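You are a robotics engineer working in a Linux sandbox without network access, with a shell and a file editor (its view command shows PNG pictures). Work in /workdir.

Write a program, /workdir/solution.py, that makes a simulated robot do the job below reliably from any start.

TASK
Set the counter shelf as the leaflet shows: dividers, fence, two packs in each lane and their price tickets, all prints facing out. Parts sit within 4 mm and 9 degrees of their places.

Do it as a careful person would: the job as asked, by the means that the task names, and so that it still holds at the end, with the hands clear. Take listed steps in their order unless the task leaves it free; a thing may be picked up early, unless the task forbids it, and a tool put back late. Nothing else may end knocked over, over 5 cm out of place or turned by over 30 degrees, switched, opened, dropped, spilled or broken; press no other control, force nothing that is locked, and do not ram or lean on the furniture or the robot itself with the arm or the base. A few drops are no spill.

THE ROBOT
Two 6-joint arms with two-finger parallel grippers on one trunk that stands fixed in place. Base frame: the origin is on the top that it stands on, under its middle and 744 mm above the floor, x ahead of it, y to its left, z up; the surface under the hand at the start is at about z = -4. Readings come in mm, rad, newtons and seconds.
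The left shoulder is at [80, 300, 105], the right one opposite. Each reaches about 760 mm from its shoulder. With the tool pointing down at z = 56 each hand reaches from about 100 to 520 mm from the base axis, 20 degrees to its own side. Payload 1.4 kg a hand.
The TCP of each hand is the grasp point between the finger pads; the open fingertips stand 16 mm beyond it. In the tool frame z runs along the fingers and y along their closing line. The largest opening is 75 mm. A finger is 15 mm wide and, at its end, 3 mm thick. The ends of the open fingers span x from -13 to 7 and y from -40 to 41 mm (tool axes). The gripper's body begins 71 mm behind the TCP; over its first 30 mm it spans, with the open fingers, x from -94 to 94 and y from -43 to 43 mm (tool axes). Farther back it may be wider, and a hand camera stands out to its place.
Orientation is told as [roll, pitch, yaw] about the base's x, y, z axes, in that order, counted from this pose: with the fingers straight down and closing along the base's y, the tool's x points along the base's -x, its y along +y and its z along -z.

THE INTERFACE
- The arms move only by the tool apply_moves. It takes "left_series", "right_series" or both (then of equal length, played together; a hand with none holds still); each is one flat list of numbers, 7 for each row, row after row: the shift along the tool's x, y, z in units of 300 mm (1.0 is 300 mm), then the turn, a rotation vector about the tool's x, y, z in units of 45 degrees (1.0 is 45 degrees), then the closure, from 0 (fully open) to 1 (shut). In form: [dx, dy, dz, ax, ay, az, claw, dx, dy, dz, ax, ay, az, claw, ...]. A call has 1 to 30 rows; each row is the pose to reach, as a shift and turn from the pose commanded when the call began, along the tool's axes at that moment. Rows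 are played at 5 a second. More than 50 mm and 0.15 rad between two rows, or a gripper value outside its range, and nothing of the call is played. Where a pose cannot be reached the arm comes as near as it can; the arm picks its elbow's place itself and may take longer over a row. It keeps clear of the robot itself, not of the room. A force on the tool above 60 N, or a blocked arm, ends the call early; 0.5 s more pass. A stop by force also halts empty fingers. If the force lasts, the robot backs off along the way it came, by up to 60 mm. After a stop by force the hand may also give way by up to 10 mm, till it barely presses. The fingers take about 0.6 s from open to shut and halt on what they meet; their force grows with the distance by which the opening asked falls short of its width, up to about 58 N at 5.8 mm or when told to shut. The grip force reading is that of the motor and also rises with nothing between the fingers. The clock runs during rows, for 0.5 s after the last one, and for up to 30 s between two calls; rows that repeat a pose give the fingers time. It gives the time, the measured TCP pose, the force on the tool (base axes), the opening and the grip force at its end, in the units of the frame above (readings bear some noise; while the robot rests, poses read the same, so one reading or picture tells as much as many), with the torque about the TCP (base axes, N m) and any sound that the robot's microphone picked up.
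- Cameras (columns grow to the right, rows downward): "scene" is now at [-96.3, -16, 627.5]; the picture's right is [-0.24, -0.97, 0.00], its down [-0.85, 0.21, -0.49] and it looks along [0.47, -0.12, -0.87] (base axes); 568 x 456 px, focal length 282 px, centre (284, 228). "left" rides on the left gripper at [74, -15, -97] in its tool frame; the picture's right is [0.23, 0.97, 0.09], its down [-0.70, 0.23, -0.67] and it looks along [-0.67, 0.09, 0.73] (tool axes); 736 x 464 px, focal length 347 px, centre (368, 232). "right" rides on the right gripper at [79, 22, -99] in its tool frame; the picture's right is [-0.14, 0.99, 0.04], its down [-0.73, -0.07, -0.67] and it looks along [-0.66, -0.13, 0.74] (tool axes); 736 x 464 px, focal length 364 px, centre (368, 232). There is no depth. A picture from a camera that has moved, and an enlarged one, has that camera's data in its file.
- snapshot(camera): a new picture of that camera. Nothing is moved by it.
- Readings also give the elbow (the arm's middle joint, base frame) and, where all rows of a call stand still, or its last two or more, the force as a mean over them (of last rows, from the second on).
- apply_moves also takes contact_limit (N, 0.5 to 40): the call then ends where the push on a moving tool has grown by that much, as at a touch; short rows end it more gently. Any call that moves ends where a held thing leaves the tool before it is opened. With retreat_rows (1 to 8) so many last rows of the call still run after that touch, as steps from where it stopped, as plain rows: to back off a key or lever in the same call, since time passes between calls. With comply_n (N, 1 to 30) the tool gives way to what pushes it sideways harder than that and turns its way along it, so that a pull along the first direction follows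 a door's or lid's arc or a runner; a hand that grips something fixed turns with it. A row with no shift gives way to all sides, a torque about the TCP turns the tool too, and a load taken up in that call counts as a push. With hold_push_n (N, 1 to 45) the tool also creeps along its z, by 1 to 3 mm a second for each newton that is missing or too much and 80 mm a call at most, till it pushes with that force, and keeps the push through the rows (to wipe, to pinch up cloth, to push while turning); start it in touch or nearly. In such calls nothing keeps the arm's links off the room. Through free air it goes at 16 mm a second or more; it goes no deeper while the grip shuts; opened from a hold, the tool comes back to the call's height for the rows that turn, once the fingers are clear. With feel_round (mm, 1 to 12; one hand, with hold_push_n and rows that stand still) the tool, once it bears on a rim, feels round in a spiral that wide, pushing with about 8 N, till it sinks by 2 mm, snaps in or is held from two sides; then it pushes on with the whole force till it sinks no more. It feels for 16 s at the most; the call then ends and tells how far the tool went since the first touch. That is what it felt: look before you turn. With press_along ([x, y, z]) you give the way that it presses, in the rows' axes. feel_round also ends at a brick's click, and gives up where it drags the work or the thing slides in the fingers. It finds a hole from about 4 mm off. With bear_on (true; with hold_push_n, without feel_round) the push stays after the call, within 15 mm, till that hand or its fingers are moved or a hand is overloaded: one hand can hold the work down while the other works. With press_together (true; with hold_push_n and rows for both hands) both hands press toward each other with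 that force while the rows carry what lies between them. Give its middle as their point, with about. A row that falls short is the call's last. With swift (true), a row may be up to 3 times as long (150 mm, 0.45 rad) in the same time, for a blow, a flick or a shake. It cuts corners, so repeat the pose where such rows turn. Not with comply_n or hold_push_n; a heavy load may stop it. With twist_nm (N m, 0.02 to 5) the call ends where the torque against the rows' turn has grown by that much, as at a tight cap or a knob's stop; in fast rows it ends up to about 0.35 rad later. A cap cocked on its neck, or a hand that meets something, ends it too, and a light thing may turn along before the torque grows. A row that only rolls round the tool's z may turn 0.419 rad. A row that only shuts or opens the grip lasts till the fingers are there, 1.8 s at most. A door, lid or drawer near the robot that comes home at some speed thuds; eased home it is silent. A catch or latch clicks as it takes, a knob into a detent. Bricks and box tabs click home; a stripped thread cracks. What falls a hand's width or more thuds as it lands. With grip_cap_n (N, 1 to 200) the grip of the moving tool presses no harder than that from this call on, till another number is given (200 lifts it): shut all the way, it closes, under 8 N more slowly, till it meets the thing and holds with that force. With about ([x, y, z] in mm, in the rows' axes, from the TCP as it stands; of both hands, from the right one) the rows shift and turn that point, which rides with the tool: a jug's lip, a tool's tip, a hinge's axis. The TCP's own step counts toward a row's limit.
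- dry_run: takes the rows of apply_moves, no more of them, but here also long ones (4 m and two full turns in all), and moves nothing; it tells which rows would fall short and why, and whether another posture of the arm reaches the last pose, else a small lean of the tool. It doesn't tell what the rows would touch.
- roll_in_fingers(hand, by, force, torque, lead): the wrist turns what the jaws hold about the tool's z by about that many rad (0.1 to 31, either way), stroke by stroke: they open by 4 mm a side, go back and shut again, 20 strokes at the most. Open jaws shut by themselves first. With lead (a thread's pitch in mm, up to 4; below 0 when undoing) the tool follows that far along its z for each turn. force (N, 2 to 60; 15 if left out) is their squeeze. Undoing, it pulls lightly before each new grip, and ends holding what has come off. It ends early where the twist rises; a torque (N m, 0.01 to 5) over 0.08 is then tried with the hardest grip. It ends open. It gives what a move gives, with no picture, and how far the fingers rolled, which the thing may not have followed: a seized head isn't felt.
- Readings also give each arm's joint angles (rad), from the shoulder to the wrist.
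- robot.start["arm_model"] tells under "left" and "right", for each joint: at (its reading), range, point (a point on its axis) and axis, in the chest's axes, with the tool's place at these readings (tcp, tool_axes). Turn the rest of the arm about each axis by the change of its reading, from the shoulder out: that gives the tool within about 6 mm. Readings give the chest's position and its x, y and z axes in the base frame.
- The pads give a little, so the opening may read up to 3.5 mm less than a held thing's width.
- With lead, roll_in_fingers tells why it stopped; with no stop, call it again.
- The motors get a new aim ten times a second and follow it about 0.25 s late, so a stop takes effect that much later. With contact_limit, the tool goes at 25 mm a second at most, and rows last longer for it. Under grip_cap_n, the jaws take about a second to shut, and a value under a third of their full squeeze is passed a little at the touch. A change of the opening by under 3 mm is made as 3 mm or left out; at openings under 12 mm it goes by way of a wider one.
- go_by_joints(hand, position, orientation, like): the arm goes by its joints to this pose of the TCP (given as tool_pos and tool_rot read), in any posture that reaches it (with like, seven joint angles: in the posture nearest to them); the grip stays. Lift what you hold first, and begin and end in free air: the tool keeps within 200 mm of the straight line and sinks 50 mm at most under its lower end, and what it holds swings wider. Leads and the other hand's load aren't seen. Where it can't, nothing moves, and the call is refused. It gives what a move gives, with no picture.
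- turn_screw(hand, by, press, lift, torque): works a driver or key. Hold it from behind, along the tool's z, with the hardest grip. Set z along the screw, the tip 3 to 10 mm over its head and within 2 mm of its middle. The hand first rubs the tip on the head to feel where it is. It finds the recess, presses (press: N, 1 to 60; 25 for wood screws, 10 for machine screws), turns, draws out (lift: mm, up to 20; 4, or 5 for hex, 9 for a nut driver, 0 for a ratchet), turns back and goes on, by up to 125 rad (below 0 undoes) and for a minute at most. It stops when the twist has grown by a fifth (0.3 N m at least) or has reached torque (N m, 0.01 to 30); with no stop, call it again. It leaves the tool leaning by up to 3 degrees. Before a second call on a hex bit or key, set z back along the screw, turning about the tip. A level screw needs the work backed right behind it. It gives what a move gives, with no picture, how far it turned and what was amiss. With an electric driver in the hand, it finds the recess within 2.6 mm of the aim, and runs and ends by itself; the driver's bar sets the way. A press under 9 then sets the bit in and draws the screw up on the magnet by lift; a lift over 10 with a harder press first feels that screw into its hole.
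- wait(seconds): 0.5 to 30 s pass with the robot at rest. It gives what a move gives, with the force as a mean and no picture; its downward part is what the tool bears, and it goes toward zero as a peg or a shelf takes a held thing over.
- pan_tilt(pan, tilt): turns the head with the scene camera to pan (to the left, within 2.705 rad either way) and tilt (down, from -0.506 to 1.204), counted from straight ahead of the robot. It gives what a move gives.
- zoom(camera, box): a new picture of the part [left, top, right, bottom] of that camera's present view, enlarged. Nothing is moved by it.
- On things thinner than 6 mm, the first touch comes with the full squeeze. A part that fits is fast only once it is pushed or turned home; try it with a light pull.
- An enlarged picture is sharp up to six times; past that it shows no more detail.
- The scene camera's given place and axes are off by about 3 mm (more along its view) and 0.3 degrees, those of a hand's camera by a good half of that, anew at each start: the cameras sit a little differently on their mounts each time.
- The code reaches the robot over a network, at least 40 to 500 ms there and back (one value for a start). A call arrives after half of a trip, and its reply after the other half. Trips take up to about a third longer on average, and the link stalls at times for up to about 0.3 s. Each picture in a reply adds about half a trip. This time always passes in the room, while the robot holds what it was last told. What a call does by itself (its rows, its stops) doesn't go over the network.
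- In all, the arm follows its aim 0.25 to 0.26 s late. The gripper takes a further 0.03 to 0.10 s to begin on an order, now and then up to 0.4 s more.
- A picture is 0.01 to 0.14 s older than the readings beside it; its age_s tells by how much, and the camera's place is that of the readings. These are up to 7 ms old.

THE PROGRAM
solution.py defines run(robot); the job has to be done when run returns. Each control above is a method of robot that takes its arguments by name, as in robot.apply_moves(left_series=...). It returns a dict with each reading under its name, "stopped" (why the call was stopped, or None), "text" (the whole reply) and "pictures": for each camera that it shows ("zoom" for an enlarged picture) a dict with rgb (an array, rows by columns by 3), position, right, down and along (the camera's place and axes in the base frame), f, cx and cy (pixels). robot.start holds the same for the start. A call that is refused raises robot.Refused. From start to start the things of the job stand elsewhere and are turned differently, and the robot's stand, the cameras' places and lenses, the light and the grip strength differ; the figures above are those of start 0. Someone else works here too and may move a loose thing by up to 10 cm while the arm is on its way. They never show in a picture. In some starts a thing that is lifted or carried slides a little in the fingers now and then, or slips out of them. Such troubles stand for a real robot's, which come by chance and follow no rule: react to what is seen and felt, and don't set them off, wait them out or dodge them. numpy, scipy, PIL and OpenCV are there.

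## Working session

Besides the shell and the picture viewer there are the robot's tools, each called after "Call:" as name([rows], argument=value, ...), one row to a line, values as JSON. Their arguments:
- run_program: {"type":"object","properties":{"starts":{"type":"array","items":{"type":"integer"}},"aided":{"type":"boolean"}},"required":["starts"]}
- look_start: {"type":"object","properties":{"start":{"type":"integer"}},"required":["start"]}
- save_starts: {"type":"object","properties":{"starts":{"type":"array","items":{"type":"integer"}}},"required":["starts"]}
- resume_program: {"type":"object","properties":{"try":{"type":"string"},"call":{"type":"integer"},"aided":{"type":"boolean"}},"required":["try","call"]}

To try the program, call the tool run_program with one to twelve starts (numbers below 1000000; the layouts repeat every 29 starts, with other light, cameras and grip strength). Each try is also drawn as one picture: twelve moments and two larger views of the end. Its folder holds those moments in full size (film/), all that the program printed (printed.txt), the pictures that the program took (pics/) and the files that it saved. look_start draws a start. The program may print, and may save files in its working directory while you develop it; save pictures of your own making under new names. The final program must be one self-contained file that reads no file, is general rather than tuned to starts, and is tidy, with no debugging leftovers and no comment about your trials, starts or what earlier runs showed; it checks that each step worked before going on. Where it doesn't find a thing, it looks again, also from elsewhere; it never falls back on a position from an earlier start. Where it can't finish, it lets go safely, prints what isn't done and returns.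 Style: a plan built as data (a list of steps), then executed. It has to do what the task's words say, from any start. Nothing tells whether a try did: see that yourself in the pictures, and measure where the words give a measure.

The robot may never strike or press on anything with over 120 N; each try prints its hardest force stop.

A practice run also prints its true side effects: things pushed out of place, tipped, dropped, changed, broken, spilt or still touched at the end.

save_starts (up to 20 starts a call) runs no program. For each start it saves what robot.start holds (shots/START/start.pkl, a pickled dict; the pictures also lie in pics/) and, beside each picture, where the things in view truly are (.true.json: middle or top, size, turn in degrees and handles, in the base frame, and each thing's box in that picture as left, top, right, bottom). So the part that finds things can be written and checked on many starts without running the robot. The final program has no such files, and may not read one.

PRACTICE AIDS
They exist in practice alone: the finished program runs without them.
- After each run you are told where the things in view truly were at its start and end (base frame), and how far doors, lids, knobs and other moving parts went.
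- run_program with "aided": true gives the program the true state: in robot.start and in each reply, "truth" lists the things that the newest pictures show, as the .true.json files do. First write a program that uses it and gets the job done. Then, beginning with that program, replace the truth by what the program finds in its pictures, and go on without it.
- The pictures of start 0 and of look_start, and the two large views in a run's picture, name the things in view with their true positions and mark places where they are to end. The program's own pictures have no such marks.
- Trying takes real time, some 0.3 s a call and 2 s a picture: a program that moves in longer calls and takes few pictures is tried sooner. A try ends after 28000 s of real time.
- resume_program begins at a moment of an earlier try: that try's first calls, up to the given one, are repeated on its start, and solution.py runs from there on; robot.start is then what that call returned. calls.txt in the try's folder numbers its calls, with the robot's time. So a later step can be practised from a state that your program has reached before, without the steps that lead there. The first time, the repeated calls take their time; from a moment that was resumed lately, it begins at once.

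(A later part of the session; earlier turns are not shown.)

```bash
cd /workdir && cat src/10_kin.py src/24_body.py src/30_vision.py
```

```text
# ---------------------------------------------------------------------------
# Poses and arm kinematics
# ---------------------------------------------------------------------------
# A pose is a 4 x 4 matrix in mm. A posture is (azimuth, shoulder, elbow, wrist
# pitch, wrist yaw, roll), counted the same way for both arms.

HANDS = ("left", "right")
ARM_BASE = {"left": np.array([60.0, 300.0, 105.0]), "right": np.array([60.0, -300.0, 105.0])}
SHOULDER_OUT, UPPER_ARM, FOREARM, FOREARM_BEND, WRIST_LINK = 20.0, 264.03, 252.24, 0.2402, 74.0
WRIST_TO_TCP = np.array([44.0, 0.0, 166.3])
Q_LOW = np.array([-2.583, -1.536, 0.035, -1.536, -1.536, -2.059])
Q_HIGH = np.array([2.583, 2.059, 3.054, 1.536, 1.536, 2.059])
# About how far the hand moves for one radian of each joint.
LEVERS = np.array([400.0, 400.0, 320.0, 240.0, 180.0, 120.0])
TOOL_DOWN = np.diag([-1.0, 1.0, -1.0])
UP = np.array([0.0, 0.0, 1.0])


def rot_x(a):
    c, s = math.cos(a), math.sin(a)
    return np.array([[1, 0, 0], [0, c, -s], [0, s, c]])


def rot_y(a):
    c, s = math.cos(a), math.sin(a)
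    return np.array([[c, 0, s], [0, 1, 0], [-s, 0, c]])


def rot_z(a):
    c, s = math.cos(a), math.sin(a)
    return np.array([[c, -s, 0], [s, c, 0], [0, 0, 1]])


def rot_of(vector):
    return cv2.Rodrigues(np.asarray(vector, float))[0]


def vector_of(rotation):
    return Rotation.from_matrix(rotation).as_rotvec()


def pose(position=(0, 0, 0), rotation=np.eye(3)):
    out = np.eye(4)
    out[:3, :3], out[:3, 3] = rotation, position
    return out


def inverse(p):
    return pose(-p[:3, :3].T @ p[:3, 3], p[:3, :3].T)


def apply(p, points):
    return np.asarray(points, float) @ p[:3, :3].T + p[:3, 3]


def shifted(p, shift):
    return pose(p[:3, 3] + shift, p[:3, :3])


def between(a, b, share):
    turn = vector_of(a[:3, :3].T @ b[:3, :3])
    return pose(a[:3, 3] + share * (b[:3, 3] - a[:3, 3]), a[:3, :3] @ rot_of(share * turn))


def gap(a, b):
    """Distance and angle between two poses."""
    return (float(np.linalg.norm(a[:3, 3] - b[:3, 3])),
            float(np.linalg.norm(vector_of(a[:3, :3].T @ b[:3, :3]))))


def wrap(angle):
    return (angle + math.pi) % (2 * math.pi) - math.pi


def unit(vector):
    return vector / np.maximum(np.linalg.norm(vector, axis=-1, keepdims=True), 1e-9)


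def yaw_of(p):
    return math.atan2(p[1, 0], p[0, 0])


def chain(hand, q):
    """A point on each joint's axis, the axes, and the tool's pose."""
    plane = rot_z(q[0])
    out, side = plane[:, 0], plane[:, 1]

    def link(length, angle):
        return length * (out * math.sin(angle) + UP * math.cos(angle))

    pitch = q[1] + q[2] + q[3]
    shoulder = ARM_BASE[hand] + SHOULDER_OUT * out
    elbow = shoulder + link(UPPER_ARM, q[1])
    wrist = elbow + link(FOREARM, q[1] + q[2] - FOREARM_BEND)
    hub = wrist + link(WRIST_LINK, pitch)
    mount = plane @ rot_y(pitch - math.pi) @ rot_x(q[4])
    axes = mount @ rot_z(q[5]) @ TOOL_DOWN
    return (np.array([ARM_BASE[hand], shoulder, elbow, wrist, hub, hub]),
            np.array([UP, side, side, side, mount[:, 0], mount[:, 2]]),
            pose(hub + axes @ WRIST_TO_TCP, axes))


def forward(hand, q):
    return chain(hand, q)[2]


def jacobian(hand, q):
    """Shift of the TCP and turn of the tool (base axes) for each joint."""
    points, axes, tool = chain(hand, q)
    return np.vstack([np.cross(axes, tool[:3, 3] - points).T, axes.T])


def posture(hand, tool, margin=0.0):
    """The posture that gives this tool pose, or None where a joint can't take it."""
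    axes = tool[:3, :3]
    hub = tool[:3, 3] - axes @ WRIST_TO_TCP - ARM_BASE[hand]
    azimuth = math.atan2(hub[1], hub[0])
    local = rot_z(-azimuth) @ axes @ TOOL_DOWN
    wrist_yaw = -math.asin(max(-1.0, min(1.0, local[1, 2])))
    pitch = math.pi + math.atan2(local[0, 2], local[2, 2])
    roll = math.atan2(local[1, 0], local[1, 1])
    out = math.hypot(hub[0], hub[1]) - SHOULDER_OUT - WRIST_LINK * math.sin(pitch)
    up = hub[2] - WRIST_LINK * math.cos(pitch)
    cosine = (out * out + up * up - UPPER_ARM ** 2 - FOREARM ** 2) / (2 * UPPER_ARM * FOREARM)
    if abs(cosine) > 0.985:
        return None
    bend = math.acos(cosine)
    shoulder = math.atan2(out, up) - math.atan2(FOREARM * math.sin(bend), UPPER_ARM + FOREARM * cosine)
    elbow = bend + FOREARM_BEND
    q = np.array([azimuth, shoulder, elbow, wrap(pitch - shoulder - elbow), wrist_yaw, roll])
    return q if np.all(q >= Q_LOW + margin) and np.all(q <= Q_HIGH - margin) else None


def way_length(postures):
    return float(np.linalg.norm(np.diff(postures, axis=0) * LEVERS, axis=1).sum())


def steps_between(hand, start, goal):
    """Postures on the way from start to goal, each within one row of the last."""
    count = math.ceil(np.abs(goal - start).max() / 0.13)
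    while True:
        path = np.linspace(start, goal, count + 1)
        tools = [forward(hand, q) for q in path]
        over = max((max(np.divide(gap(a, b), (36, 0.13))) for a, b in zip(tools, tools[1:])), default=0)
        if over <= 1:
            return path[1:]
        count = math.ceil(count * over)


# ---------------------------------------------------------------------------
# The robot's own body
# ---------------------------------------------------------------------------

FULL_OPENING = 75.0
# Slices of a finger from its tip on: range in z, back edge in x, thickness.
FINGER = (((9, 16), -10, 3), ((2, 9), -16, 4), ((-6, 2), -23, 5), ((-14, -6), -30, 6.5), ((-22, -14), -37, 10),
          ((-30, -22), -43, 14), ((-39, -30), -50, 18), ((-50, -39), -72, 23), ((-64, -50), -94, 24))
POLE = (boxes([(-46, 70), (-58, 58), (-20, 15)])
        + boxes([(-17, 17), (-17, 17), (0, 560)]).placed(pose((12, 0, 0), rot_y(-0.233))))


def gripper_body(opening, camera=None):
    """The gripper in the tool's frame; with the camera's place, also the camera on its stalk."""
    half = opening / 2
    spans = [[(back, 7), (side * half, side * (half + thick)), z] for z, back, thick in FINGER for side in (-1, 1)]
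    spans += [[(-94, 8), (-43, 43), (-90, -70)], [(-94, 8), (-half - 24, half + 24), (-76, -64)],
              [(-75, -13), (-31, 31), (-200, -88)]]
    if camera is not None:
        spans += [[(c - 17, c + 17) for c in camera + (8, 0, -8)],
                  [(-13, camera[0]), (min(0, camera[1]) - 7, max(0, camera[1]) + 7), (camera[2] - 18, camera[2])]]
    return boxes(*spans)


def stand_body(hand):
    return boxes([(-40, 40), (-102, 102), (-125, -88)]).placed(pose(ARM_BASE[hand]))


def pillar_body(hand):
    """The stand with the round room that the shoulder turns in."""
    turns = [pose(ARM_BASE[hand], rot_z(k * math.pi / 4)) for k in range(4)]
    return stand_body(hand) + boxes([(-48, 48), (-20, 20), (-88, 35)]).placed(turns)


# The boxes of the links, each in the frame of the joint that carries it.
LINKS = boxes([(-42, 42), (-42, 42), (-88, -35)], [(-30, 55), (-45, 45), (-45, 35)],
              [(-30, 30), (-30, 30), (30, 230)], [(-36, 36), (-42, 42), (228, 300)],
              [(-90, 0), (-42, 42), (-25, 90)], [(-88, -32), (-28, 28), (90, 215)], [(-93, -27), (-40, 40), (212, 278)],
              [(-122, -30), (-33, 33), (30, 107)])
LINK_JOINTS = [0, 0, 1, 1, 2, 2, 2, 3]


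def arm_body(hand, postures):
    """The links of an arm, without the gripper, in each of these postures."""
    frames = []
    for q in np.reshape(postures, (-1, 6)):
        joints, plane = chain(hand, q)[0], rot_z(q[0])
        frames.append([pose(joints[k], plane @ rot_y(q[1:k + 1].sum())) for k in range(4)])
    frames = np.array(frames)[:, LINK_JOINTS]
    return Boxes((frames[..., :3, :3] @ LINKS.centres[..., None])[..., 0] + frames[..., :3, 3],
                 frames[..., :3, :3], np.tile(LINKS.halves, (len(frames), 1)))


# ---------------------------------------------------------------------------
# Pictures, and fitting shapes to their edges
# ---------------------------------------------------------------------------

DIRECTIONS = 12


def camera_pose(picture):
    axes = np.column_stack([picture["right"], picture["down"], picture["along"]])
    return pose(picture["position"], Rotation.from_matrix(axes).as_matrix())


class View:
    """A picture with its camera, and the parts of the robot that stand in its way."""

    def __init__(self, picture, at=None, blockers=Boxes()):
        self.at = camera_pose(picture) if at is None else at
        self.rgb = np.ascontiguousarray(picture["rgb"], dtype=np.uint8)
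        self.f = float(picture["f"])
        self.centre = np.array([picture["cx"], picture["cy"]]) - 0.5
        self.size = np.array(self.rgb.shape[1::-1])
        self.blockers = blockers
        self.white = np.full(3, 150.0)

    @property
    def eye(self):
        return self.at[:3, 3]

    def move_to(self, at):
        self.at, self.blockers = at, self.blockers.placed(at @ inverse(self.at))

    def local(self, points):
        return (points - self.eye) @ self.at[:3, :3]

    def pixels(self, points):
        local = self.local(np.asarray(points, float))
        return self.centre + self.f * local[..., :2] / np.maximum(local[..., 2:], 1.0)

    def shows(self, points, border=0):
        pixels = self.pixels(points)
        inside = np.all((pixels >= border) & (pixels <= self.size - 1 - border), axis=-1)
        return inside & (self.local(points)[..., 2] > 20)

    def sees(self, points, blockers=Boxes(), border=0):
        return self.shows(points, border) & ~(self.blockers + blockers).hide(self.eye, points).any(axis=1)

    def flow(self, points):
        """How each point's pixel changes as the point moves: N x 2 x 3."""
        local = self.local(points)
        axes = self.at[:3, :3].T
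        slope = (local[:, :2] / local[:, 2:])[:, :, None]
        return (axes[None, :2] - slope * axes[2]) * (self.f / local[:, 2])[:, None, None]

    def rays(self, pixels):
        flat = (np.asarray(pixels, float) - self.centre) / self.f
        return np.concatenate([flat, np.ones_like(flat[..., :1])], axis=-1) @ self.at[:3, :3].T

    def at_height(self, pixels, z):
        rays = self.rays(pixels)
        return self.eye + rays * (z - self.eye[2]) / rays[..., 2:]

    def sample(self, pixels):
        """The picture's colours at a 2-d array of pixel places."""
        return cv2.remap(self.rgb, pixels.astype(np.float32), None, cv2.INTER_LINEAR,
                         borderMode=cv2.BORDER_REPLICATE).astype(np.float32)

    def balance(self, points):
        """Take the colour seen at most of these points as white."""
        if len(points) > 20:
            self.white = np.median(self.sample(self.pixels(points)[None])[0], axis=0) + 1

    def tint(self, points):
        """Hue (degrees, -60 to 300), saturation and brightness at these points."""
        if not len(points):
            return np.zeros((3, 0))
        pixels = self.pixels(points).reshape(len(points), -1, 2)
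        rgb = sum(self.sample(pixels + 0.5 * corner[1:]) for corner in SIGNS[:4]) / (4 * self.white)
        hue, saturation, brightness = cv2.split(cv2.cvtColor(rgb.astype(np.float32), cv2.COLOR_RGB2HSV))
        return np.reshape([(hue + 60) % 360 - 60, saturation, brightness], (3, *points.shape[:-1]))

    @cached_property
    def edge_maps(self):
        """For each edge direction, each pixel's distance (quarter pixels) from an edge that runs so."""
        xx = yy = xy = 0
        for channel in cv2.split(self.rgb):
            smooth = np.log(cv2.GaussianBlur(channel.astype(np.float32), (0, 0), 1.0) + 25)
            dx, dy = cv2.Sobel(smooth, cv2.CV_32F, 1, 0), cv2.Sobel(smooth, cv2.CV_32F, 0, 1)
            xx, yy, xy = xx + dx * dx, yy + dy * dy, xy + dx * dy
        angle, strength = 0.5 * np.arctan2(2 * xy, xx - yy), np.sqrt((xx + yy) / 3) * 1000
        floor = max(60.0, 2.2 * float(np.median(strength[::3, ::3])))
        rows, columns = np.nonzero(cv2.Canny((strength * np.cos(angle)).astype(np.int16),
                                             (strength * np.sin(angle)).astype(np.int16),
                                             floor, 1.5 * floor, L2gradient=True))
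        maps = np.ones((DIRECTIONS, *angle.shape), np.uint8)
        for k, layer in enumerate(maps):
            layer[rows, columns] = np.cos(2 * (angle[rows, columns] - k * math.pi / DIRECTIONS)) < 0.8
            layer[:] = np.minimum(4 * cv2.distanceTransform(layer, cv2.DIST_L2, 3).clip(0, 64) + 0.5, 255)
        return maps

    def nearness(self, pixels, tangents, reach):
        """How near (0 to 1) each pixel is to an edge along its tangent; 0 outside the picture."""
        kind = np.rint(np.arctan2(tangents[..., 0], -tangents[..., 1]) * DIRECTIONS / math.pi).astype(int)
        index = np.rint(pixels).astype(int)
        column, row = np.clip(index[..., 0], 0, self.size[0] - 1), np.clip(index[..., 1], 0, self.size[1] - 1)
        near = np.maximum(0.0, 1 - (self.edge_maps[kind % DIRECTIONS, row, column] / (4.0 * reach)) ** 2)
        return near * (column == index[..., 0]) * (row == index[..., 1])

    def edge_offsets(self, points, directions, bright, reach):
        """Across each edge point: the normal, and the offset and clarity of the nearest clear edge."""
        flow = self.flow(points)
        tangents = unit(np.einsum("nij,nj->ni", flow, directions))
        normals = tangents[:, ::-1] * [1, -1]
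        side = np.sign(np.einsum("ni,nij,nj->n", normals, flow, bright))
        steps = np.arange(-2 * math.ceil(reach) - 4, 2 * math.ceil(reach) + 5) / 2
        line = self.pixels(points)[:, None] + normals[:, None] * steps[:, None]
        profile = sum(self.sample(line + tangents[:, None] * along) for along in (-2, -1, 0, 1, 2)) / 5
        slope = ndimage.gaussian_filter1d(profile, 1.4, axis=1, order=1, mode="nearest") * 2
        slope /= profile.mean(axis=(1, 2), keepdims=True) + 25
        strength = np.where(side[:, None] == 0, np.sqrt((slope ** 2).mean(axis=2)),
                            slope.mean(axis=2) * side[:, None])
        middle, before, after = strength[:, 3:-3], strength[:, 2:-4], strength[:, 4:-2]
        peak = (middle > before) & (middle >= after) & (middle > 0.008)
        merit = peak * middle / (np.abs(middle) + 0.03) * np.exp(-(steps[3:-3] / reach) ** 2)
        rows, best = np.arange(len(points)), merit.argmax(axis=1)
        a, b, c = before[rows, best], middle[rows, best], after[rows, best]
        offsets = steps[3:-3][best] + 0.25 * (a - c) / np.minimum(a - 2 * b + c, -1e-9)
        found = merit[rows, best] > 0
        clarity = found * b * b / (b * b + 0.018 ** 2)
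        return np.einsum("ni,nij->nj", normals, flow), offsets * found, clarity


def freedom(shift=(0, 0, 0), turn=(0, 0, 0), size=0.0, axes=np.eye(3)):
    """The expected errors of a pose, as columns of (shift, turn, growth)."""
    columns = np.zeros((7, 7))
    columns[:3, :3], columns[3:6, 3:6], columns[6, 6] = axes * shift, axes * turn, size
    return columns[:, columns.any(axis=0)]


def point_motion(points, pivot):
    """How points move with a shift, a turn and a growth about the pivot: N x 3 x 7."""
    arm = points - pivot
    out = np.zeros((len(points), 3, 7))
    out[:, :, :3] = np.eye(3)
    out[:, :, 3:6] = np.cross(np.eye(3), arm[:, None]).transpose(0, 2, 1)
    out[:, :, 6] = arm
    return out


class Fit:
    """The pose of a shape that best explains the edges in some views.

    It may differ from the guess by a mix of the columns of `loose`, about `pivot`.
    """

    def __init__(self, views, shape, guess, scale, loose, pivot=None, blockers=Boxes()):
        self.views, self.shape, self.blockers = views, shape, blockers
        self.guess, self.guessed_scale, self.loose = guess, scale, loose
        self.pivot = guess[:3, 3] if pivot is None else pivot
        self.mix = np.zeros(loose.shape[1])
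        self.information = np.zeros((7, 7))
        self.support = self.seen = 0.0

    @property
    def change(self):
        return self.loose @ self.mix

    @property
    def merit(self):
        """The support, less something for how far the fit has strayed."""
        return self.support - (0.002 + 0.3 / max(self.seen, 12)) * self.mix @ self.mix

    @property
    def verdict(self):
        """Whether the views show the shape; None if too little of it is in sight."""
        return self.support > (0.3 if self.shape.faint else 0.4) if self.seen >= 25 else None

    @property
    def scale(self):
        return self.guessed_scale * (1 + self.change[6])

    @property
    def at(self):
        change = self.change
        turn = rot_of(change[3:6])
        arm = (1 + change[6]) * turn @ (self.guess[:3, 3] - self.pivot)
        return pose(self.pivot + change[:3] + arm, turn @ self.guess[:3, :3])

    def edges(self, view):
        rows = self.shape.in_sight(view, self.at, self.scale, self.blockers)
        return rows[:, :3], rows[:, 3:6], rows[:, 6:9], rows[:, 14]

    def refine(self, reaches=(4, 3, 2, 2)):
        for reach in reaches:
            table = [np.zeros((0, 10))]
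            for view in self.views:
                points, directions, bright, trust = self.edges(view)
                if len(points):
                    across, offsets, clarity = view.edge_offsets(points, directions, bright, reach)
                    slopes = np.einsum("ni,nij->nj", across, point_motion(points, self.pivot + self.change[:3]))
                    trust = trust / (1 + np.sum((across * SHAPE_NOISE / EDGE_NOISE) ** 2, axis=1))
                    table.append(np.column_stack([slopes, offsets, clarity, trust]))
            table = np.vstack(table)
            slopes, (offsets, clarity, trust) = table[:, :7], table[:, 7:].T
            rates, step = slopes @ self.loose, np.zeros_like(self.mix)
            for width in (0.6 * reach, 0.4 * reach, 0.3 * reach):
                weights = trust * clarity / (1 + ((offsets - rates @ step) / width) ** 2) ** 2
                step = np.linalg.solve(rates.T @ (rates * weights[:, None]) + np.eye(len(step)),
                                       rates.T @ (weights * offsets) - self.mix)
            self.mix = self.mix + step
            self.information = slopes.T @ (slopes * weights[:, None])
            self.seen = len(offsets)
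            self.support = float(np.sum(clarity * np.exp(-((offsets - rates @ step) / 1.2) ** 2))) / max(self.seen, 12)
        return self

    def search(self, tries=1500, rivals=3):
        """Find the pose from far off: breed random mixes on the edge maps, and refine the best."""
        random = np.random.default_rng(0)
        parts = []
        for view in self.views:
            points, directions, _, trust = self.edges(view)
            some = random.permutation(len(points))[:240 // len(self.views)]
            if len(some):
                flow = view.flow(points[some])
                rate = (flow @ point_motion(points[some], self.pivot) @ self.loose).reshape(2 * len(some), -1)
                parts.append((view, view.pixels(points[some]), np.einsum("nij,nj->ni", flow, directions[some]),
                              rate, np.sqrt(trust[some])))
        if not parts:
            return self
        rates, total = np.vstack([part[3] for part in parts]), sum(part[4].sum() for part in parts)
        gains, ways = np.linalg.eigh(rates.T @ rates * 2 / len(rates))
        gains = np.sqrt(np.maximum(gains, 1e-9))
        mixes = random.normal(size=(tries, len(gains))) * 1.2
        mixes[0] = 0
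        reach = max(4.0, 0.35 * gains.max())
        while True:
            merit = sum(view.nearness(pixels + (mixes @ rate.T).reshape(len(mixes), -1, 2), tangents, reach) @ weights
                        for view, pixels, tangents, rate, weights in parts) / total
            mixes = mixes[np.argsort(0.002 * (mixes ** 2).sum(axis=1) - merit)]
            done = reach <= 2.5
            mixes = mixes[apart(mixes @ ways * gains, 3.0 if done else 0.6 * reach, rivals if done else 16)]
            if done:
                break
            brood = random.normal(size=(tries // 32, *mixes.shape)) * np.minimum(0.35 * reach / gains, 0.6) @ ways.T
            mixes = np.vstack([mixes, *(mixes + brood)])
            reach = max(2.5, 0.7 * reach)
        start, results = self.mix, []
        for mix in mixes:
            self.mix = start + mix
            self.refine((3, 2))
            results.append((self.merit, self.mix))
        self.mix = max(results, key=lambda result: result[0])[1]
        return self.refine((2, 2))


def apart(points, distance, count):
    """The numbers of the first points that keep this distance from those before them."""
    left, chosen = np.arange(len(points)), []
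    while len(left) and len(chosen) < count:
        chosen.append(left[0])
        left = left[np.linalg.norm(points[left] - points[left[0]], axis=1) > distance]
    return chosen
```

```bash
cd /workdir && cat src/40_survey.py src/45_world.py
```

```text
# ---------------------------------------------------------------------------
# Telling things in a picture
# ---------------------------------------------------------------------------
# The world's frame is the scene camera's, scaled so that the table lies at TABLE.
# Each arm finds out through its own camera how that frame lies to its joints.

TABLE = -4.0
CELL = 2.0
GRID = np.stack(np.meshgrid(np.arange(-160, 800, CELL), np.arange(-1040, 840, CELL), indexing="ij"), axis=-1)
# Lowest hue, highest hue and least saturation.
HUES = {"red": (-18, 15.5, 0.45), "orange": (15.5, 35.5, 0.5), "yellow": (35.5, 62, 0.5),
        "blue": (198, 236, 0.38), "green": (95, 175, 0.33)}
# Strips of a face (start, end, width; in half sizes) that are printed on the front and plain on the back.
PRINTED_STRIPS = {"pack": [((-0.6, z), (0.6, z), (0, 0.14)) for z in (0.72, -0.07)],
                  "ticket": [((-0.6, z), (0.6, z), (0, 0.15)) for z in (0.65, 0.5)]}


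def level(z, every=1):
    """The grid's points at this height."""
    return np.insert(GRID[::every, ::every], 2, z, axis=-1)


def has_colour(tint, colour, slack=0.0):
    low, high, saturation = HUES[colour]
    return (tint[0] > low - slack) & (tint[0] < high + slack) & (tint[1] > saturation - 0.015 * slack) & (tint[2] > 0.1)


def paint(view, thing, at, blockers, slack=0.0):
    """How well (0 to 1) the view shows the part's colour at this pose, and the hue that it has there."""
    low = {"pack": -0.85, "fence": -0.2}.get(thing.kind, 0.7)
    lattice = itertools.product(np.linspace(-0.88, 0.88, 12), (-0.8, 0, 0.8) if thing.kind == "pack" else (0,),
                                np.linspace(low, 0.95, 5))
    points = apply(at, np.array(list(lattice)) * thing.half)
    tint = view.tint(points[view.sees(points, blockers)])
    if thing.kind == "divider":
        return np.sum((tint[1] < 0.22 + 0.015 * slack) & (tint[2] > 0.3)) / max(tint.shape[1], 12), 0.0
    hues = tint[0, has_colour(tint, thing.colour or "green", slack + 4 * (thing.kind == "pack"))]
    return min(1.0, 2 * len(hues) / max(tint.shape[1], 12)), float(np.median(hues)) if len(hues) else 0.0


def front_evidence(view, thing, at, blockers):
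    """Above 0 if the part's front is where this pose has it, below 0 if its back is there."""
    eye = apply(inverse(at), view.eye)
    side, pixels_per_mm = np.sign(eye[1]), view.f * abs(eye[1]) / (eye @ eye)
    ink = 0.0
    for start, end, width in PRINTED_STRIPS[thing.kind]:
        strip = np.linspace(start, end, 40) + np.linspace((0, 0), width, 4)[:, None]
        points = apply(at, np.insert(strip, 1, side, axis=-1) * thing.half)
        if abs(unit(eye)[1]) > 0.2 and view.sees(points.reshape(-1, 3), blockers.grown(1.0)).all():
            rgb = view.sample(view.pixels(points))
            detail = np.std(rgb - ndimage.gaussian_filter1d(rgb, 4, axis=1)) / (rgb.mean() + 10)
            ink += np.clip(math.log(detail / 0.035 + 1e-3), -1, 1)
    return float(-side * min(pixels_per_mm, 2.0) * ink)


def shadow(body, z, eye=UP * 1e6):
    """The cells of the level z that the eye has in line with these boxes."""
    mask = np.zeros(GRID.shape[:2], np.uint8)
    for corners in body.corners():
        rays = corners - eye
        cells = (eye + rays * (z - eye[2]) / np.minimum(rays[:, 2:], -10.0))[:, :2] - GRID[0, 0]
        cv2.fillConvexPoly(mask, cv2.convexHull(np.rint(cells[:, ::-1] / CELL).astype(np.int32)), 1)
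    return mask > 0


def sweep(view, rows, top, z, mask, count, period=math.pi):
    """The likeliest places and turns at height z of a body with these edge rows, its points `top` on the mask."""
    middle, size = top.mean(axis=0), np.ptp(top[:, :2], axis=0) / 2
    fill = np.ones((2 * int(size.min() / CELL / 2) + 3,) * 2)
    cells = np.argwhere(cv2.morphologyEx(mask.astype(np.uint8), cv2.MORPH_CLOSE, fill))
    rows = rows[np.random.default_rng(0).permutation(len(rows))[:120]]
    padded = np.pad(mask, 80)
    places = (cells + 80) @ (padded.shape[1], 1)
    found = []
    for yaw in np.arange(0, period, 2.5 / size.max()):
        turn = rot_z(yaw)
        steps = np.rint(((top - middle) @ turn.T)[:, :2] / CELL).astype(int) @ (padded.shape[1], 1)
        cover = padded.ravel()[places[:, None] + steps].mean(axis=1)
        spots = np.insert(GRID[0, 0] + CELL * cells[cover > 0.55] - (turn @ middle)[:2], 2, z, axis=1)
        cover = cover[cover > 0.55]
        for some, kept in ((rows[:36], 150), (rows, 60)):
            points = spots[:, None] + some[:, :3] @ turn.T
            pixels = view.pixels(points)
            merit = cover * view.nearness(pixels, view.pixels(points + some[:, 3:6] @ turn.T) - pixels, 3.5).mean(axis=1)
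            best = np.argsort(-merit)[:kept]
            spots, cover, merit = spots[best], cover[best], merit[best]
        found.append(np.column_stack([spots, np.full(len(spots), yaw), merit]))
    found = np.vstack(found)
    found = found[np.argsort(-found[:, 4])]
    phase = found[:, 3] * 2 * math.pi / period
    marks = np.column_stack([found[:, :2], 0.4 * size.max() * np.cos(phase), 0.4 * size.max() * np.sin(phase)])
    return [pose(each[:3], rot_z(each[3])) for each in found[apart(marks, 10.0, count)]]


def header_guesses(view, shelf, scale):
    """Poses of the shelf that go with the green band of its header."""
    points = level(TABLE + (SHELF_TOP - 2) * scale)
    mask = ndimage.binary_dilation(has_colour(view.tint(points), "green") & view.shows(points))
    top = np.array([(x, 66.8, SHELF_TOP) for x in np.linspace(-135, 135, 16)]) * scale
    return sweep(view, shelf.shape.lines(scale), top, TABLE, mask, 3, 2 * math.pi)


def find_shelf(view, shelf):
    guesses = [(at, scale) for scale in (0.93, 0.97, 1.01, 1.05, 1.09) for at in header_guesses(view, shelf, scale)]
    loose = freedom((4, 4, 0), (0, 0, 0.02), 0.02)
    fit = max((Fit([view], shelf.shape, at, scale, loose).search(700, 2) for at, scale in guesses),
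              key=lambda each: each.support, default=None)
    fit = fit and Fit([view], shelf.shape, fit.at, fit.scale, 0.4 * loose).search(700, 2)
    return fit if fit and fit.support > 0.6 else None


def find_leaflet(view, overview, shelf):
    """The leaflet behind the shelf, and the lanes' colours from left to right as its fourth picture has them."""
    leaflet, upright = Thing("leaflet"), rot_z(-math.pi / 2) @ rot_x(-LEAFLET_LEAN)
    fits = []
    for x, y in itertools.product((130, 180, 230), range(-210, 211, 70)):
        rough = Fit([overview], leaflet.shape, pose(shelf.at[:3, 3] + (x, y, LEAFLET_FOOT), upright), 1.0,
                    freedom((25, 30, 0), (0, 0, 0.13), 0.04), blockers=shelf.body()).search(700, 2)
        fits.append(Fit([view], leaflet.shape, rough.at, rough.scale, freedom((5, 5, 0), (0, 0, 0.015), 0.015),
                        blockers=shelf.body()).search(700, 2))
    patches = np.array([[(x + a, 0, z + b) for a in range(-5, 6) for b in range(-4, 5)]
                        for x, z in ((127, 214), (145.5, 213), (164, 209), (183, 207))])
    for fit in sorted(fits, key=lambda each: (0.5 - each.support) * each.seen):
        hues, saturations, _ = np.median(view.tint(apply(fit.at, fit.scale * patches)), axis=2)
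        if fit.support > 0.6 and saturations.min() > 0.15 and np.diff(np.sort(hues)).min() > 8:
            leaflet.at, leaflet.scale = fit.at, fit.scale
            return leaflet, [COLOURS[rank] for rank in np.argsort(np.argsort(hues))]
    return None, None


def find_walls(view, leaflet, blockers):
    """Walls along the table's far and right edges: the clearest long lines behind and beside the leaflet."""
    best = (0.0,)
    for yaw in yaw_of(leaflet.at) + np.arange(-0.16, 0.161, 0.01):
        frame, merit, edges = pose(leaflet.at[:3, 3], rot_z(yaw)), 0.0, []
        for axis, across, along in ((0, np.arange(380, 800, 4), np.arange(-500, 100, 15)),
                                    (1, np.arange(60, 400, 4), np.arange(-600, 550, 15))):
            flat = np.stack(np.meshgrid(across, along, indexing="ij")[::1 - 2 * axis], axis=-1)
            points = apply(frame, np.insert(flat, 2, 0, axis=-1))
            seen = view.sees(points.reshape(-1, 3), blockers).reshape(flat.shape[:2])
            shade = np.log(view.sample(view.pixels(points)) + 10)
            steps = np.minimum(np.linalg.norm(shade[3:] - shade[:-3], axis=2), 0.2) * (seen[3:] & seen[:-3])
            merit += steps.mean(axis=1).max()
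            edges.append(across[steps.mean(axis=1).argmax()] + 6)
        best = max(best, (merit, *edges, frame), key=lambda each: each[0])
    _, right, far, frame = best
    return boxes([(right, right + 500), (-2000, 2000), (-100, 1500)],
                 [(-2000, 2000), (far, far + 500), (-100, 1500)]).placed(frame)


def find_parts(view, thing, foot, known, region):
    """The merits, hues and poses of parts like this one that stand at the height `foot` in this region."""
    half, blockers = thing.half, bodies(known)
    z = foot + 2 * half[2]
    points = level(z)
    tint = view.tint(points)
    rows = thing.shape.lines(thing.scale)
    if thing.kind == "divider":
        mask = (tint[1] < 0.2) & (tint[2] > 0.7) & (tint[2] > ndimage.uniform_filter(tint[2], 7) + 0.04)
    else:
        mask = has_colour(tint, thing.colour or "green", 4 * (thing.kind == "pack"))
        mask &= tint[2] > 0.45 * (thing.kind == "ticket")
    mask &= view.shows(points) & region
    if thing.kind == "pack":
        taller = blockers[blockers.corners()[:, :, 2].max(axis=1) > z + 20]
        mask |= shadow(taller, z, view.eye) & ndimage.maximum_filter(ndimage.minimum_filter(mask, 3), 11)
    else:
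        bulky = [other for other in known if other.kind not in ("divider", "fence", "ticket")]
        mask = ndimage.binary_dilation(mask)
        mask &= (thing.kind == "fence") | ~shadow(bodies(bulky).grown(2) + view.blockers, z, view.eye)
        rows = rows[rows[:, 2] > -0.2 * half[2]]
    top = np.array([(x, y, 0) for x in np.sin(np.linspace(-1.3, 1.3, 10)) for y in (-1, 1)]) * (half - 3).clip(0)
    loose, out = freedom((3, 3, 0.5), (0, 0, 2 / half[0])), []
    for at in sweep(view, rows, top, foot + half[2], mask & ~shadow(blockers.grown(3), z), 24):
        fit = Fit([view], thing.shape, at, thing.scale, loose, blockers=blockers).refine((4, 3, 3))
        if fit.support * paint(view, thing, fit.at, blockers)[0] > 0.3:
            fit = max(fit, Fit([view], thing.shape, fit.at, thing.scale, 2 * loose, blockers=blockers).search(320, 2),
                      key=lambda each: each.support)
            share, hue = paint(view, thing, fit.at, blockers)
            out.append((fit.support * share * min(1.0, 0.55 + fit.seen / len(thing.shape.lines(1))), hue, fit.at))
    return out


# ---------------------------------------------------------------------------
# What is known of the table
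# ---------------------------------------------------------------------------

# The least merit of a find, and how far from the shelf it is looked for.
SOUGHT = {"pack": (0.6, 700), "sign": (0.3, 800), "fence": (0.45, 500), "divider": (0.55, 480), "ticket": (0.55, 500)}
CLUTTER_CELLS, CLUTTER_HEIGHT = 10, 45.0


class World:
    def __init__(self):
        self.shelf, self.leaflet, self.sign, self.lanes = Thing("shelf"), Thing("leaflet"), Thing("sign"), None
        self.parts = [Thing("divider") for _ in range(3)] + [Thing("fence")]
        self.parts += [Thing(kind, colour) for kind in ("pack", "pack", "ticket") for colour in COLOURS]
        self.walls = self.clutter = Boxes()
        self.bare, self.taken, self.racks = (np.zeros(GRID.shape[:2], bool) for _ in range(3))

    @property
    def known(self):
        return [thing for thing in (self.shelf, self.leaflet, self.sign, *self.parts) if thing.at is not None]

    @property
    def missing(self):
        return [part for part in self.parts if part.at is None]

    @property
    def loose(self):
        return [part for part in self.parts if part.at is not None and part.seat is None]

    @property
    def loose_plates(self):
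        return [part for part in self.loose if part.kind != "pack"]

    def scenery(self, things):
        """The edges of these things as one shape, with all known things to hide them."""
        rows, count = [], 0
        for thing in things:
            rows.append(thing.shape.placed_rows(thing.at, thing.scale))
            rows[-1][:, 12] += count * (rows[-1][:, 12] >= 0)
            count += len(thing.shape.body)
        return Shape(bodies(things) + bodies(self.known, things), np.vstack(rows))

    def balance(self, view):
        """Set the view's white by the table."""
        points = level(TABLE, 10)[10:32, 25:80].reshape(-1, 3)
        view.balance(points[view.sees(points, bodies(self.parts))])
        return view

    def move_shelf(self, at):
        self.shelf.at = at
        for part in self.parts:
            if part.seat is not None:
                part.at = at @ part.seat

    def seat_of(self, at):
        """This pose in the shelf's frame, or None if it lies outside the shelf."""
        seat = inverse(self.shelf.at) @ at
        return seat if np.all(np.abs(seat[:2, 3]) < self.shelf.half[:2]) else None

    def put(self, part, at):
        """Note where a part rests; with None, that it is in a hand or lost."""
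        part.at, part.seat = at, None if at is None else self.seat_of(at)

    def free_poses(self, part, shunned):
        """Poses in which the part can stand on bare table, each with the space that is left round it."""
        free = ndimage.binary_closing(self.bare, iterations=2) & ~self.taken
        free &= ~shadow(bodies(self.known, [part]) + self.clutter + shunned, TABLE)
        space = CELL * ndimage.distance_transform_edt(free)
        spots, out = GRID[::8, ::8][space[::8, ::8] > 10], []
        outline = np.array([(x, y, 0) for x in np.linspace(-1, 1, 9) for y in (-1, 1)]) * part.half
        for turn in map(rot_z, np.arange(12) * math.pi / 6):
            cells = (spots[:, None] + (outline @ turn.T)[:, :2] - GRID[0, 0]) / CELL
            left = ndimage.map_coordinates(space, cells.transpose(2, 0, 1), order=0).min(axis=1)
            good, left, chosen = spots[left > 10], left[left > 10], set()
            stretch = [np.abs(np.linalg.norm(good - base[:2], axis=1) - 300) for base in ARM_BASE.values()]
            for awkward in (*stretch, np.maximum(*stretch)):
                order = np.argsort(awkward / 100 + 25 / left)
                chosen.update(order[apart(good[order], 60, 8)])
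            out += [(pose((*good[k], TABLE + part.half[2]), turn), left[k]) for k in chosen]
        return out

    def take_in_fixtures(self, view, overview):
        """Find the shelf, the leaflet and the walls, as far as they are not known."""
        if not self.lanes:
            fit = find_shelf(view, self.shelf)
            if fit:
                self.move_shelf(fit.at)
                for thing in (self.shelf, self.sign, *self.parts):
                    thing.scale = fit.scale
        if self.shelf.at is not None and not self.lanes:
            leaflet, self.lanes = find_leaflet(view, overview, self.shelf)
            if leaflet:
                self.leaflet = leaflet
                self.walls = find_walls(overview, leaflet, bodies(self.known))

    def take_in_parts(self, view):
        """Find in this view what is missing, and note which way the parts face and where the table is bare."""
        wanted = self.missing
        for kind, (least, radius) in SOUGHT.items():
            region = ~shadow(self.walls, TABLE) & (np.linalg.norm(GRID - self.shelf.at[:2, 3], axis=-1) < radius)
            self.seek(view, kind, least, region)
            fellows = [plate for plate in self.loose_plates if plate.kind == kind]
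            self.seek(view, kind, least, shadow(bodies(fellows).grown(90), TABLE) if fellows else region)
        self.note_facing(view, wanted)
        self.note_table(view)

    def seek(self, view, kind, least, region):
        wanted = [each for each in (self.sign, *self.parts) if each.kind == kind and each.at is None]
        foot = TABLE + RACK_FLOOR * self.shelf.scale * (kind != "pack")
        finds = [(*find, colour) for colour, thing in {each.colour: each for each in wanted}.items()
                 for find in find_parts(view, thing, foot, self.known, region)]
        for merit, hue, at, colour in sorted(finds, key=lambda find: -find[0]):
            thing = next((each for each in wanted if each.colour == colour and each.at is None), None)
            if thing and merit > least and self.could_be(thing, at, hue):
                for plate in self.loose_plates if kind == "pack" else ():
                    if plate.body().clearance(thing.body(at), 9)[0] < 1:
                        plate.at = plate.hue = None
                thing.at, thing.hue, thing.front = at, hue, 0.0

    def could_be(self, thing, at, hue):
        """Whether there is room for the thing here, and its hue goes with those of its kind."""
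        for other in self.parts:
            if thing.colour and other.kind == thing.kind and other.hue is not None:
                order = np.sign(COLOURS.index(thing.colour) - COLOURS.index(other.colour))
                if order * (hue - other.hue) < 6 if order else abs(hue - other.hue) > 9:
                    return False
        others = bodies(self.known, self.loose_plates if thing.kind == "pack" else ())
        return thing.body(at).clearance(others + self.walls, 9)[0] > (4 if thing.kind == "divider" else -4)

    def note_facing(self, view, parts):
        for part in parts:
            if part.kind in PRINTED_STRIPS and part.at is not None:
                part.front += front_evidence(view, part, part.at, bodies(self.known, [part]))
                if part.front < 0:
                    self.put(part, part.at @ HALF_TURN)
                    part.front = -part.front

    def note_table(self, view):
        points = level(TABLE + 10)
        hidden = shadow(bodies(self.known).grown(6) + view.blockers, TABLE + 10, view.eye)
        seen = view.shows(points) & ~hidden & ~shadow(self.walls.grown(25), TABLE) & (GRID[..., 0] > 40)
        seen &= np.linalg.norm(GRID - view.eye[:2], axis=-1) < 1.6 * view.eye[2]
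        _, saturation, brightness = view.tint(points)
        self.taken |= seen & ndimage.binary_opening((saturation > 0.3) | (brightness < 0.3))
        self.bare |= seen & (saturation < 0.2) & (ndimage.morphological_gradient(brightness, 2) < 0.1)
        self.bare |= shadow(bodies(part for part in self.parts if part.kind == "pack").grown(8), TABLE)
        self.racks |= shadow(bodies(self.loose_plates).grown(60), TABLE)
        tiles = [mask.reshape(-1, CLUTTER_CELLS, mask.shape[1] // CLUTTER_CELLS, CLUTTER_CELLS).mean(axis=(1, 3))
                 for mask in (self.taken, self.racks)]
        side = CELL * CLUTTER_CELLS
        self.clutter = joined(boxes([(x, x + side), (y, y + side), (TABLE, TABLE + height)]) for (x, y), height in zip(
            GRID[::CLUTTER_CELLS, ::CLUTTER_CELLS][tiles[0] > 0.1],
            np.where(tiles[1] > 0, RACK_TOP * self.shelf.scale, CLUTTER_HEIGHT)[tiles[0] > 0.1]))
```

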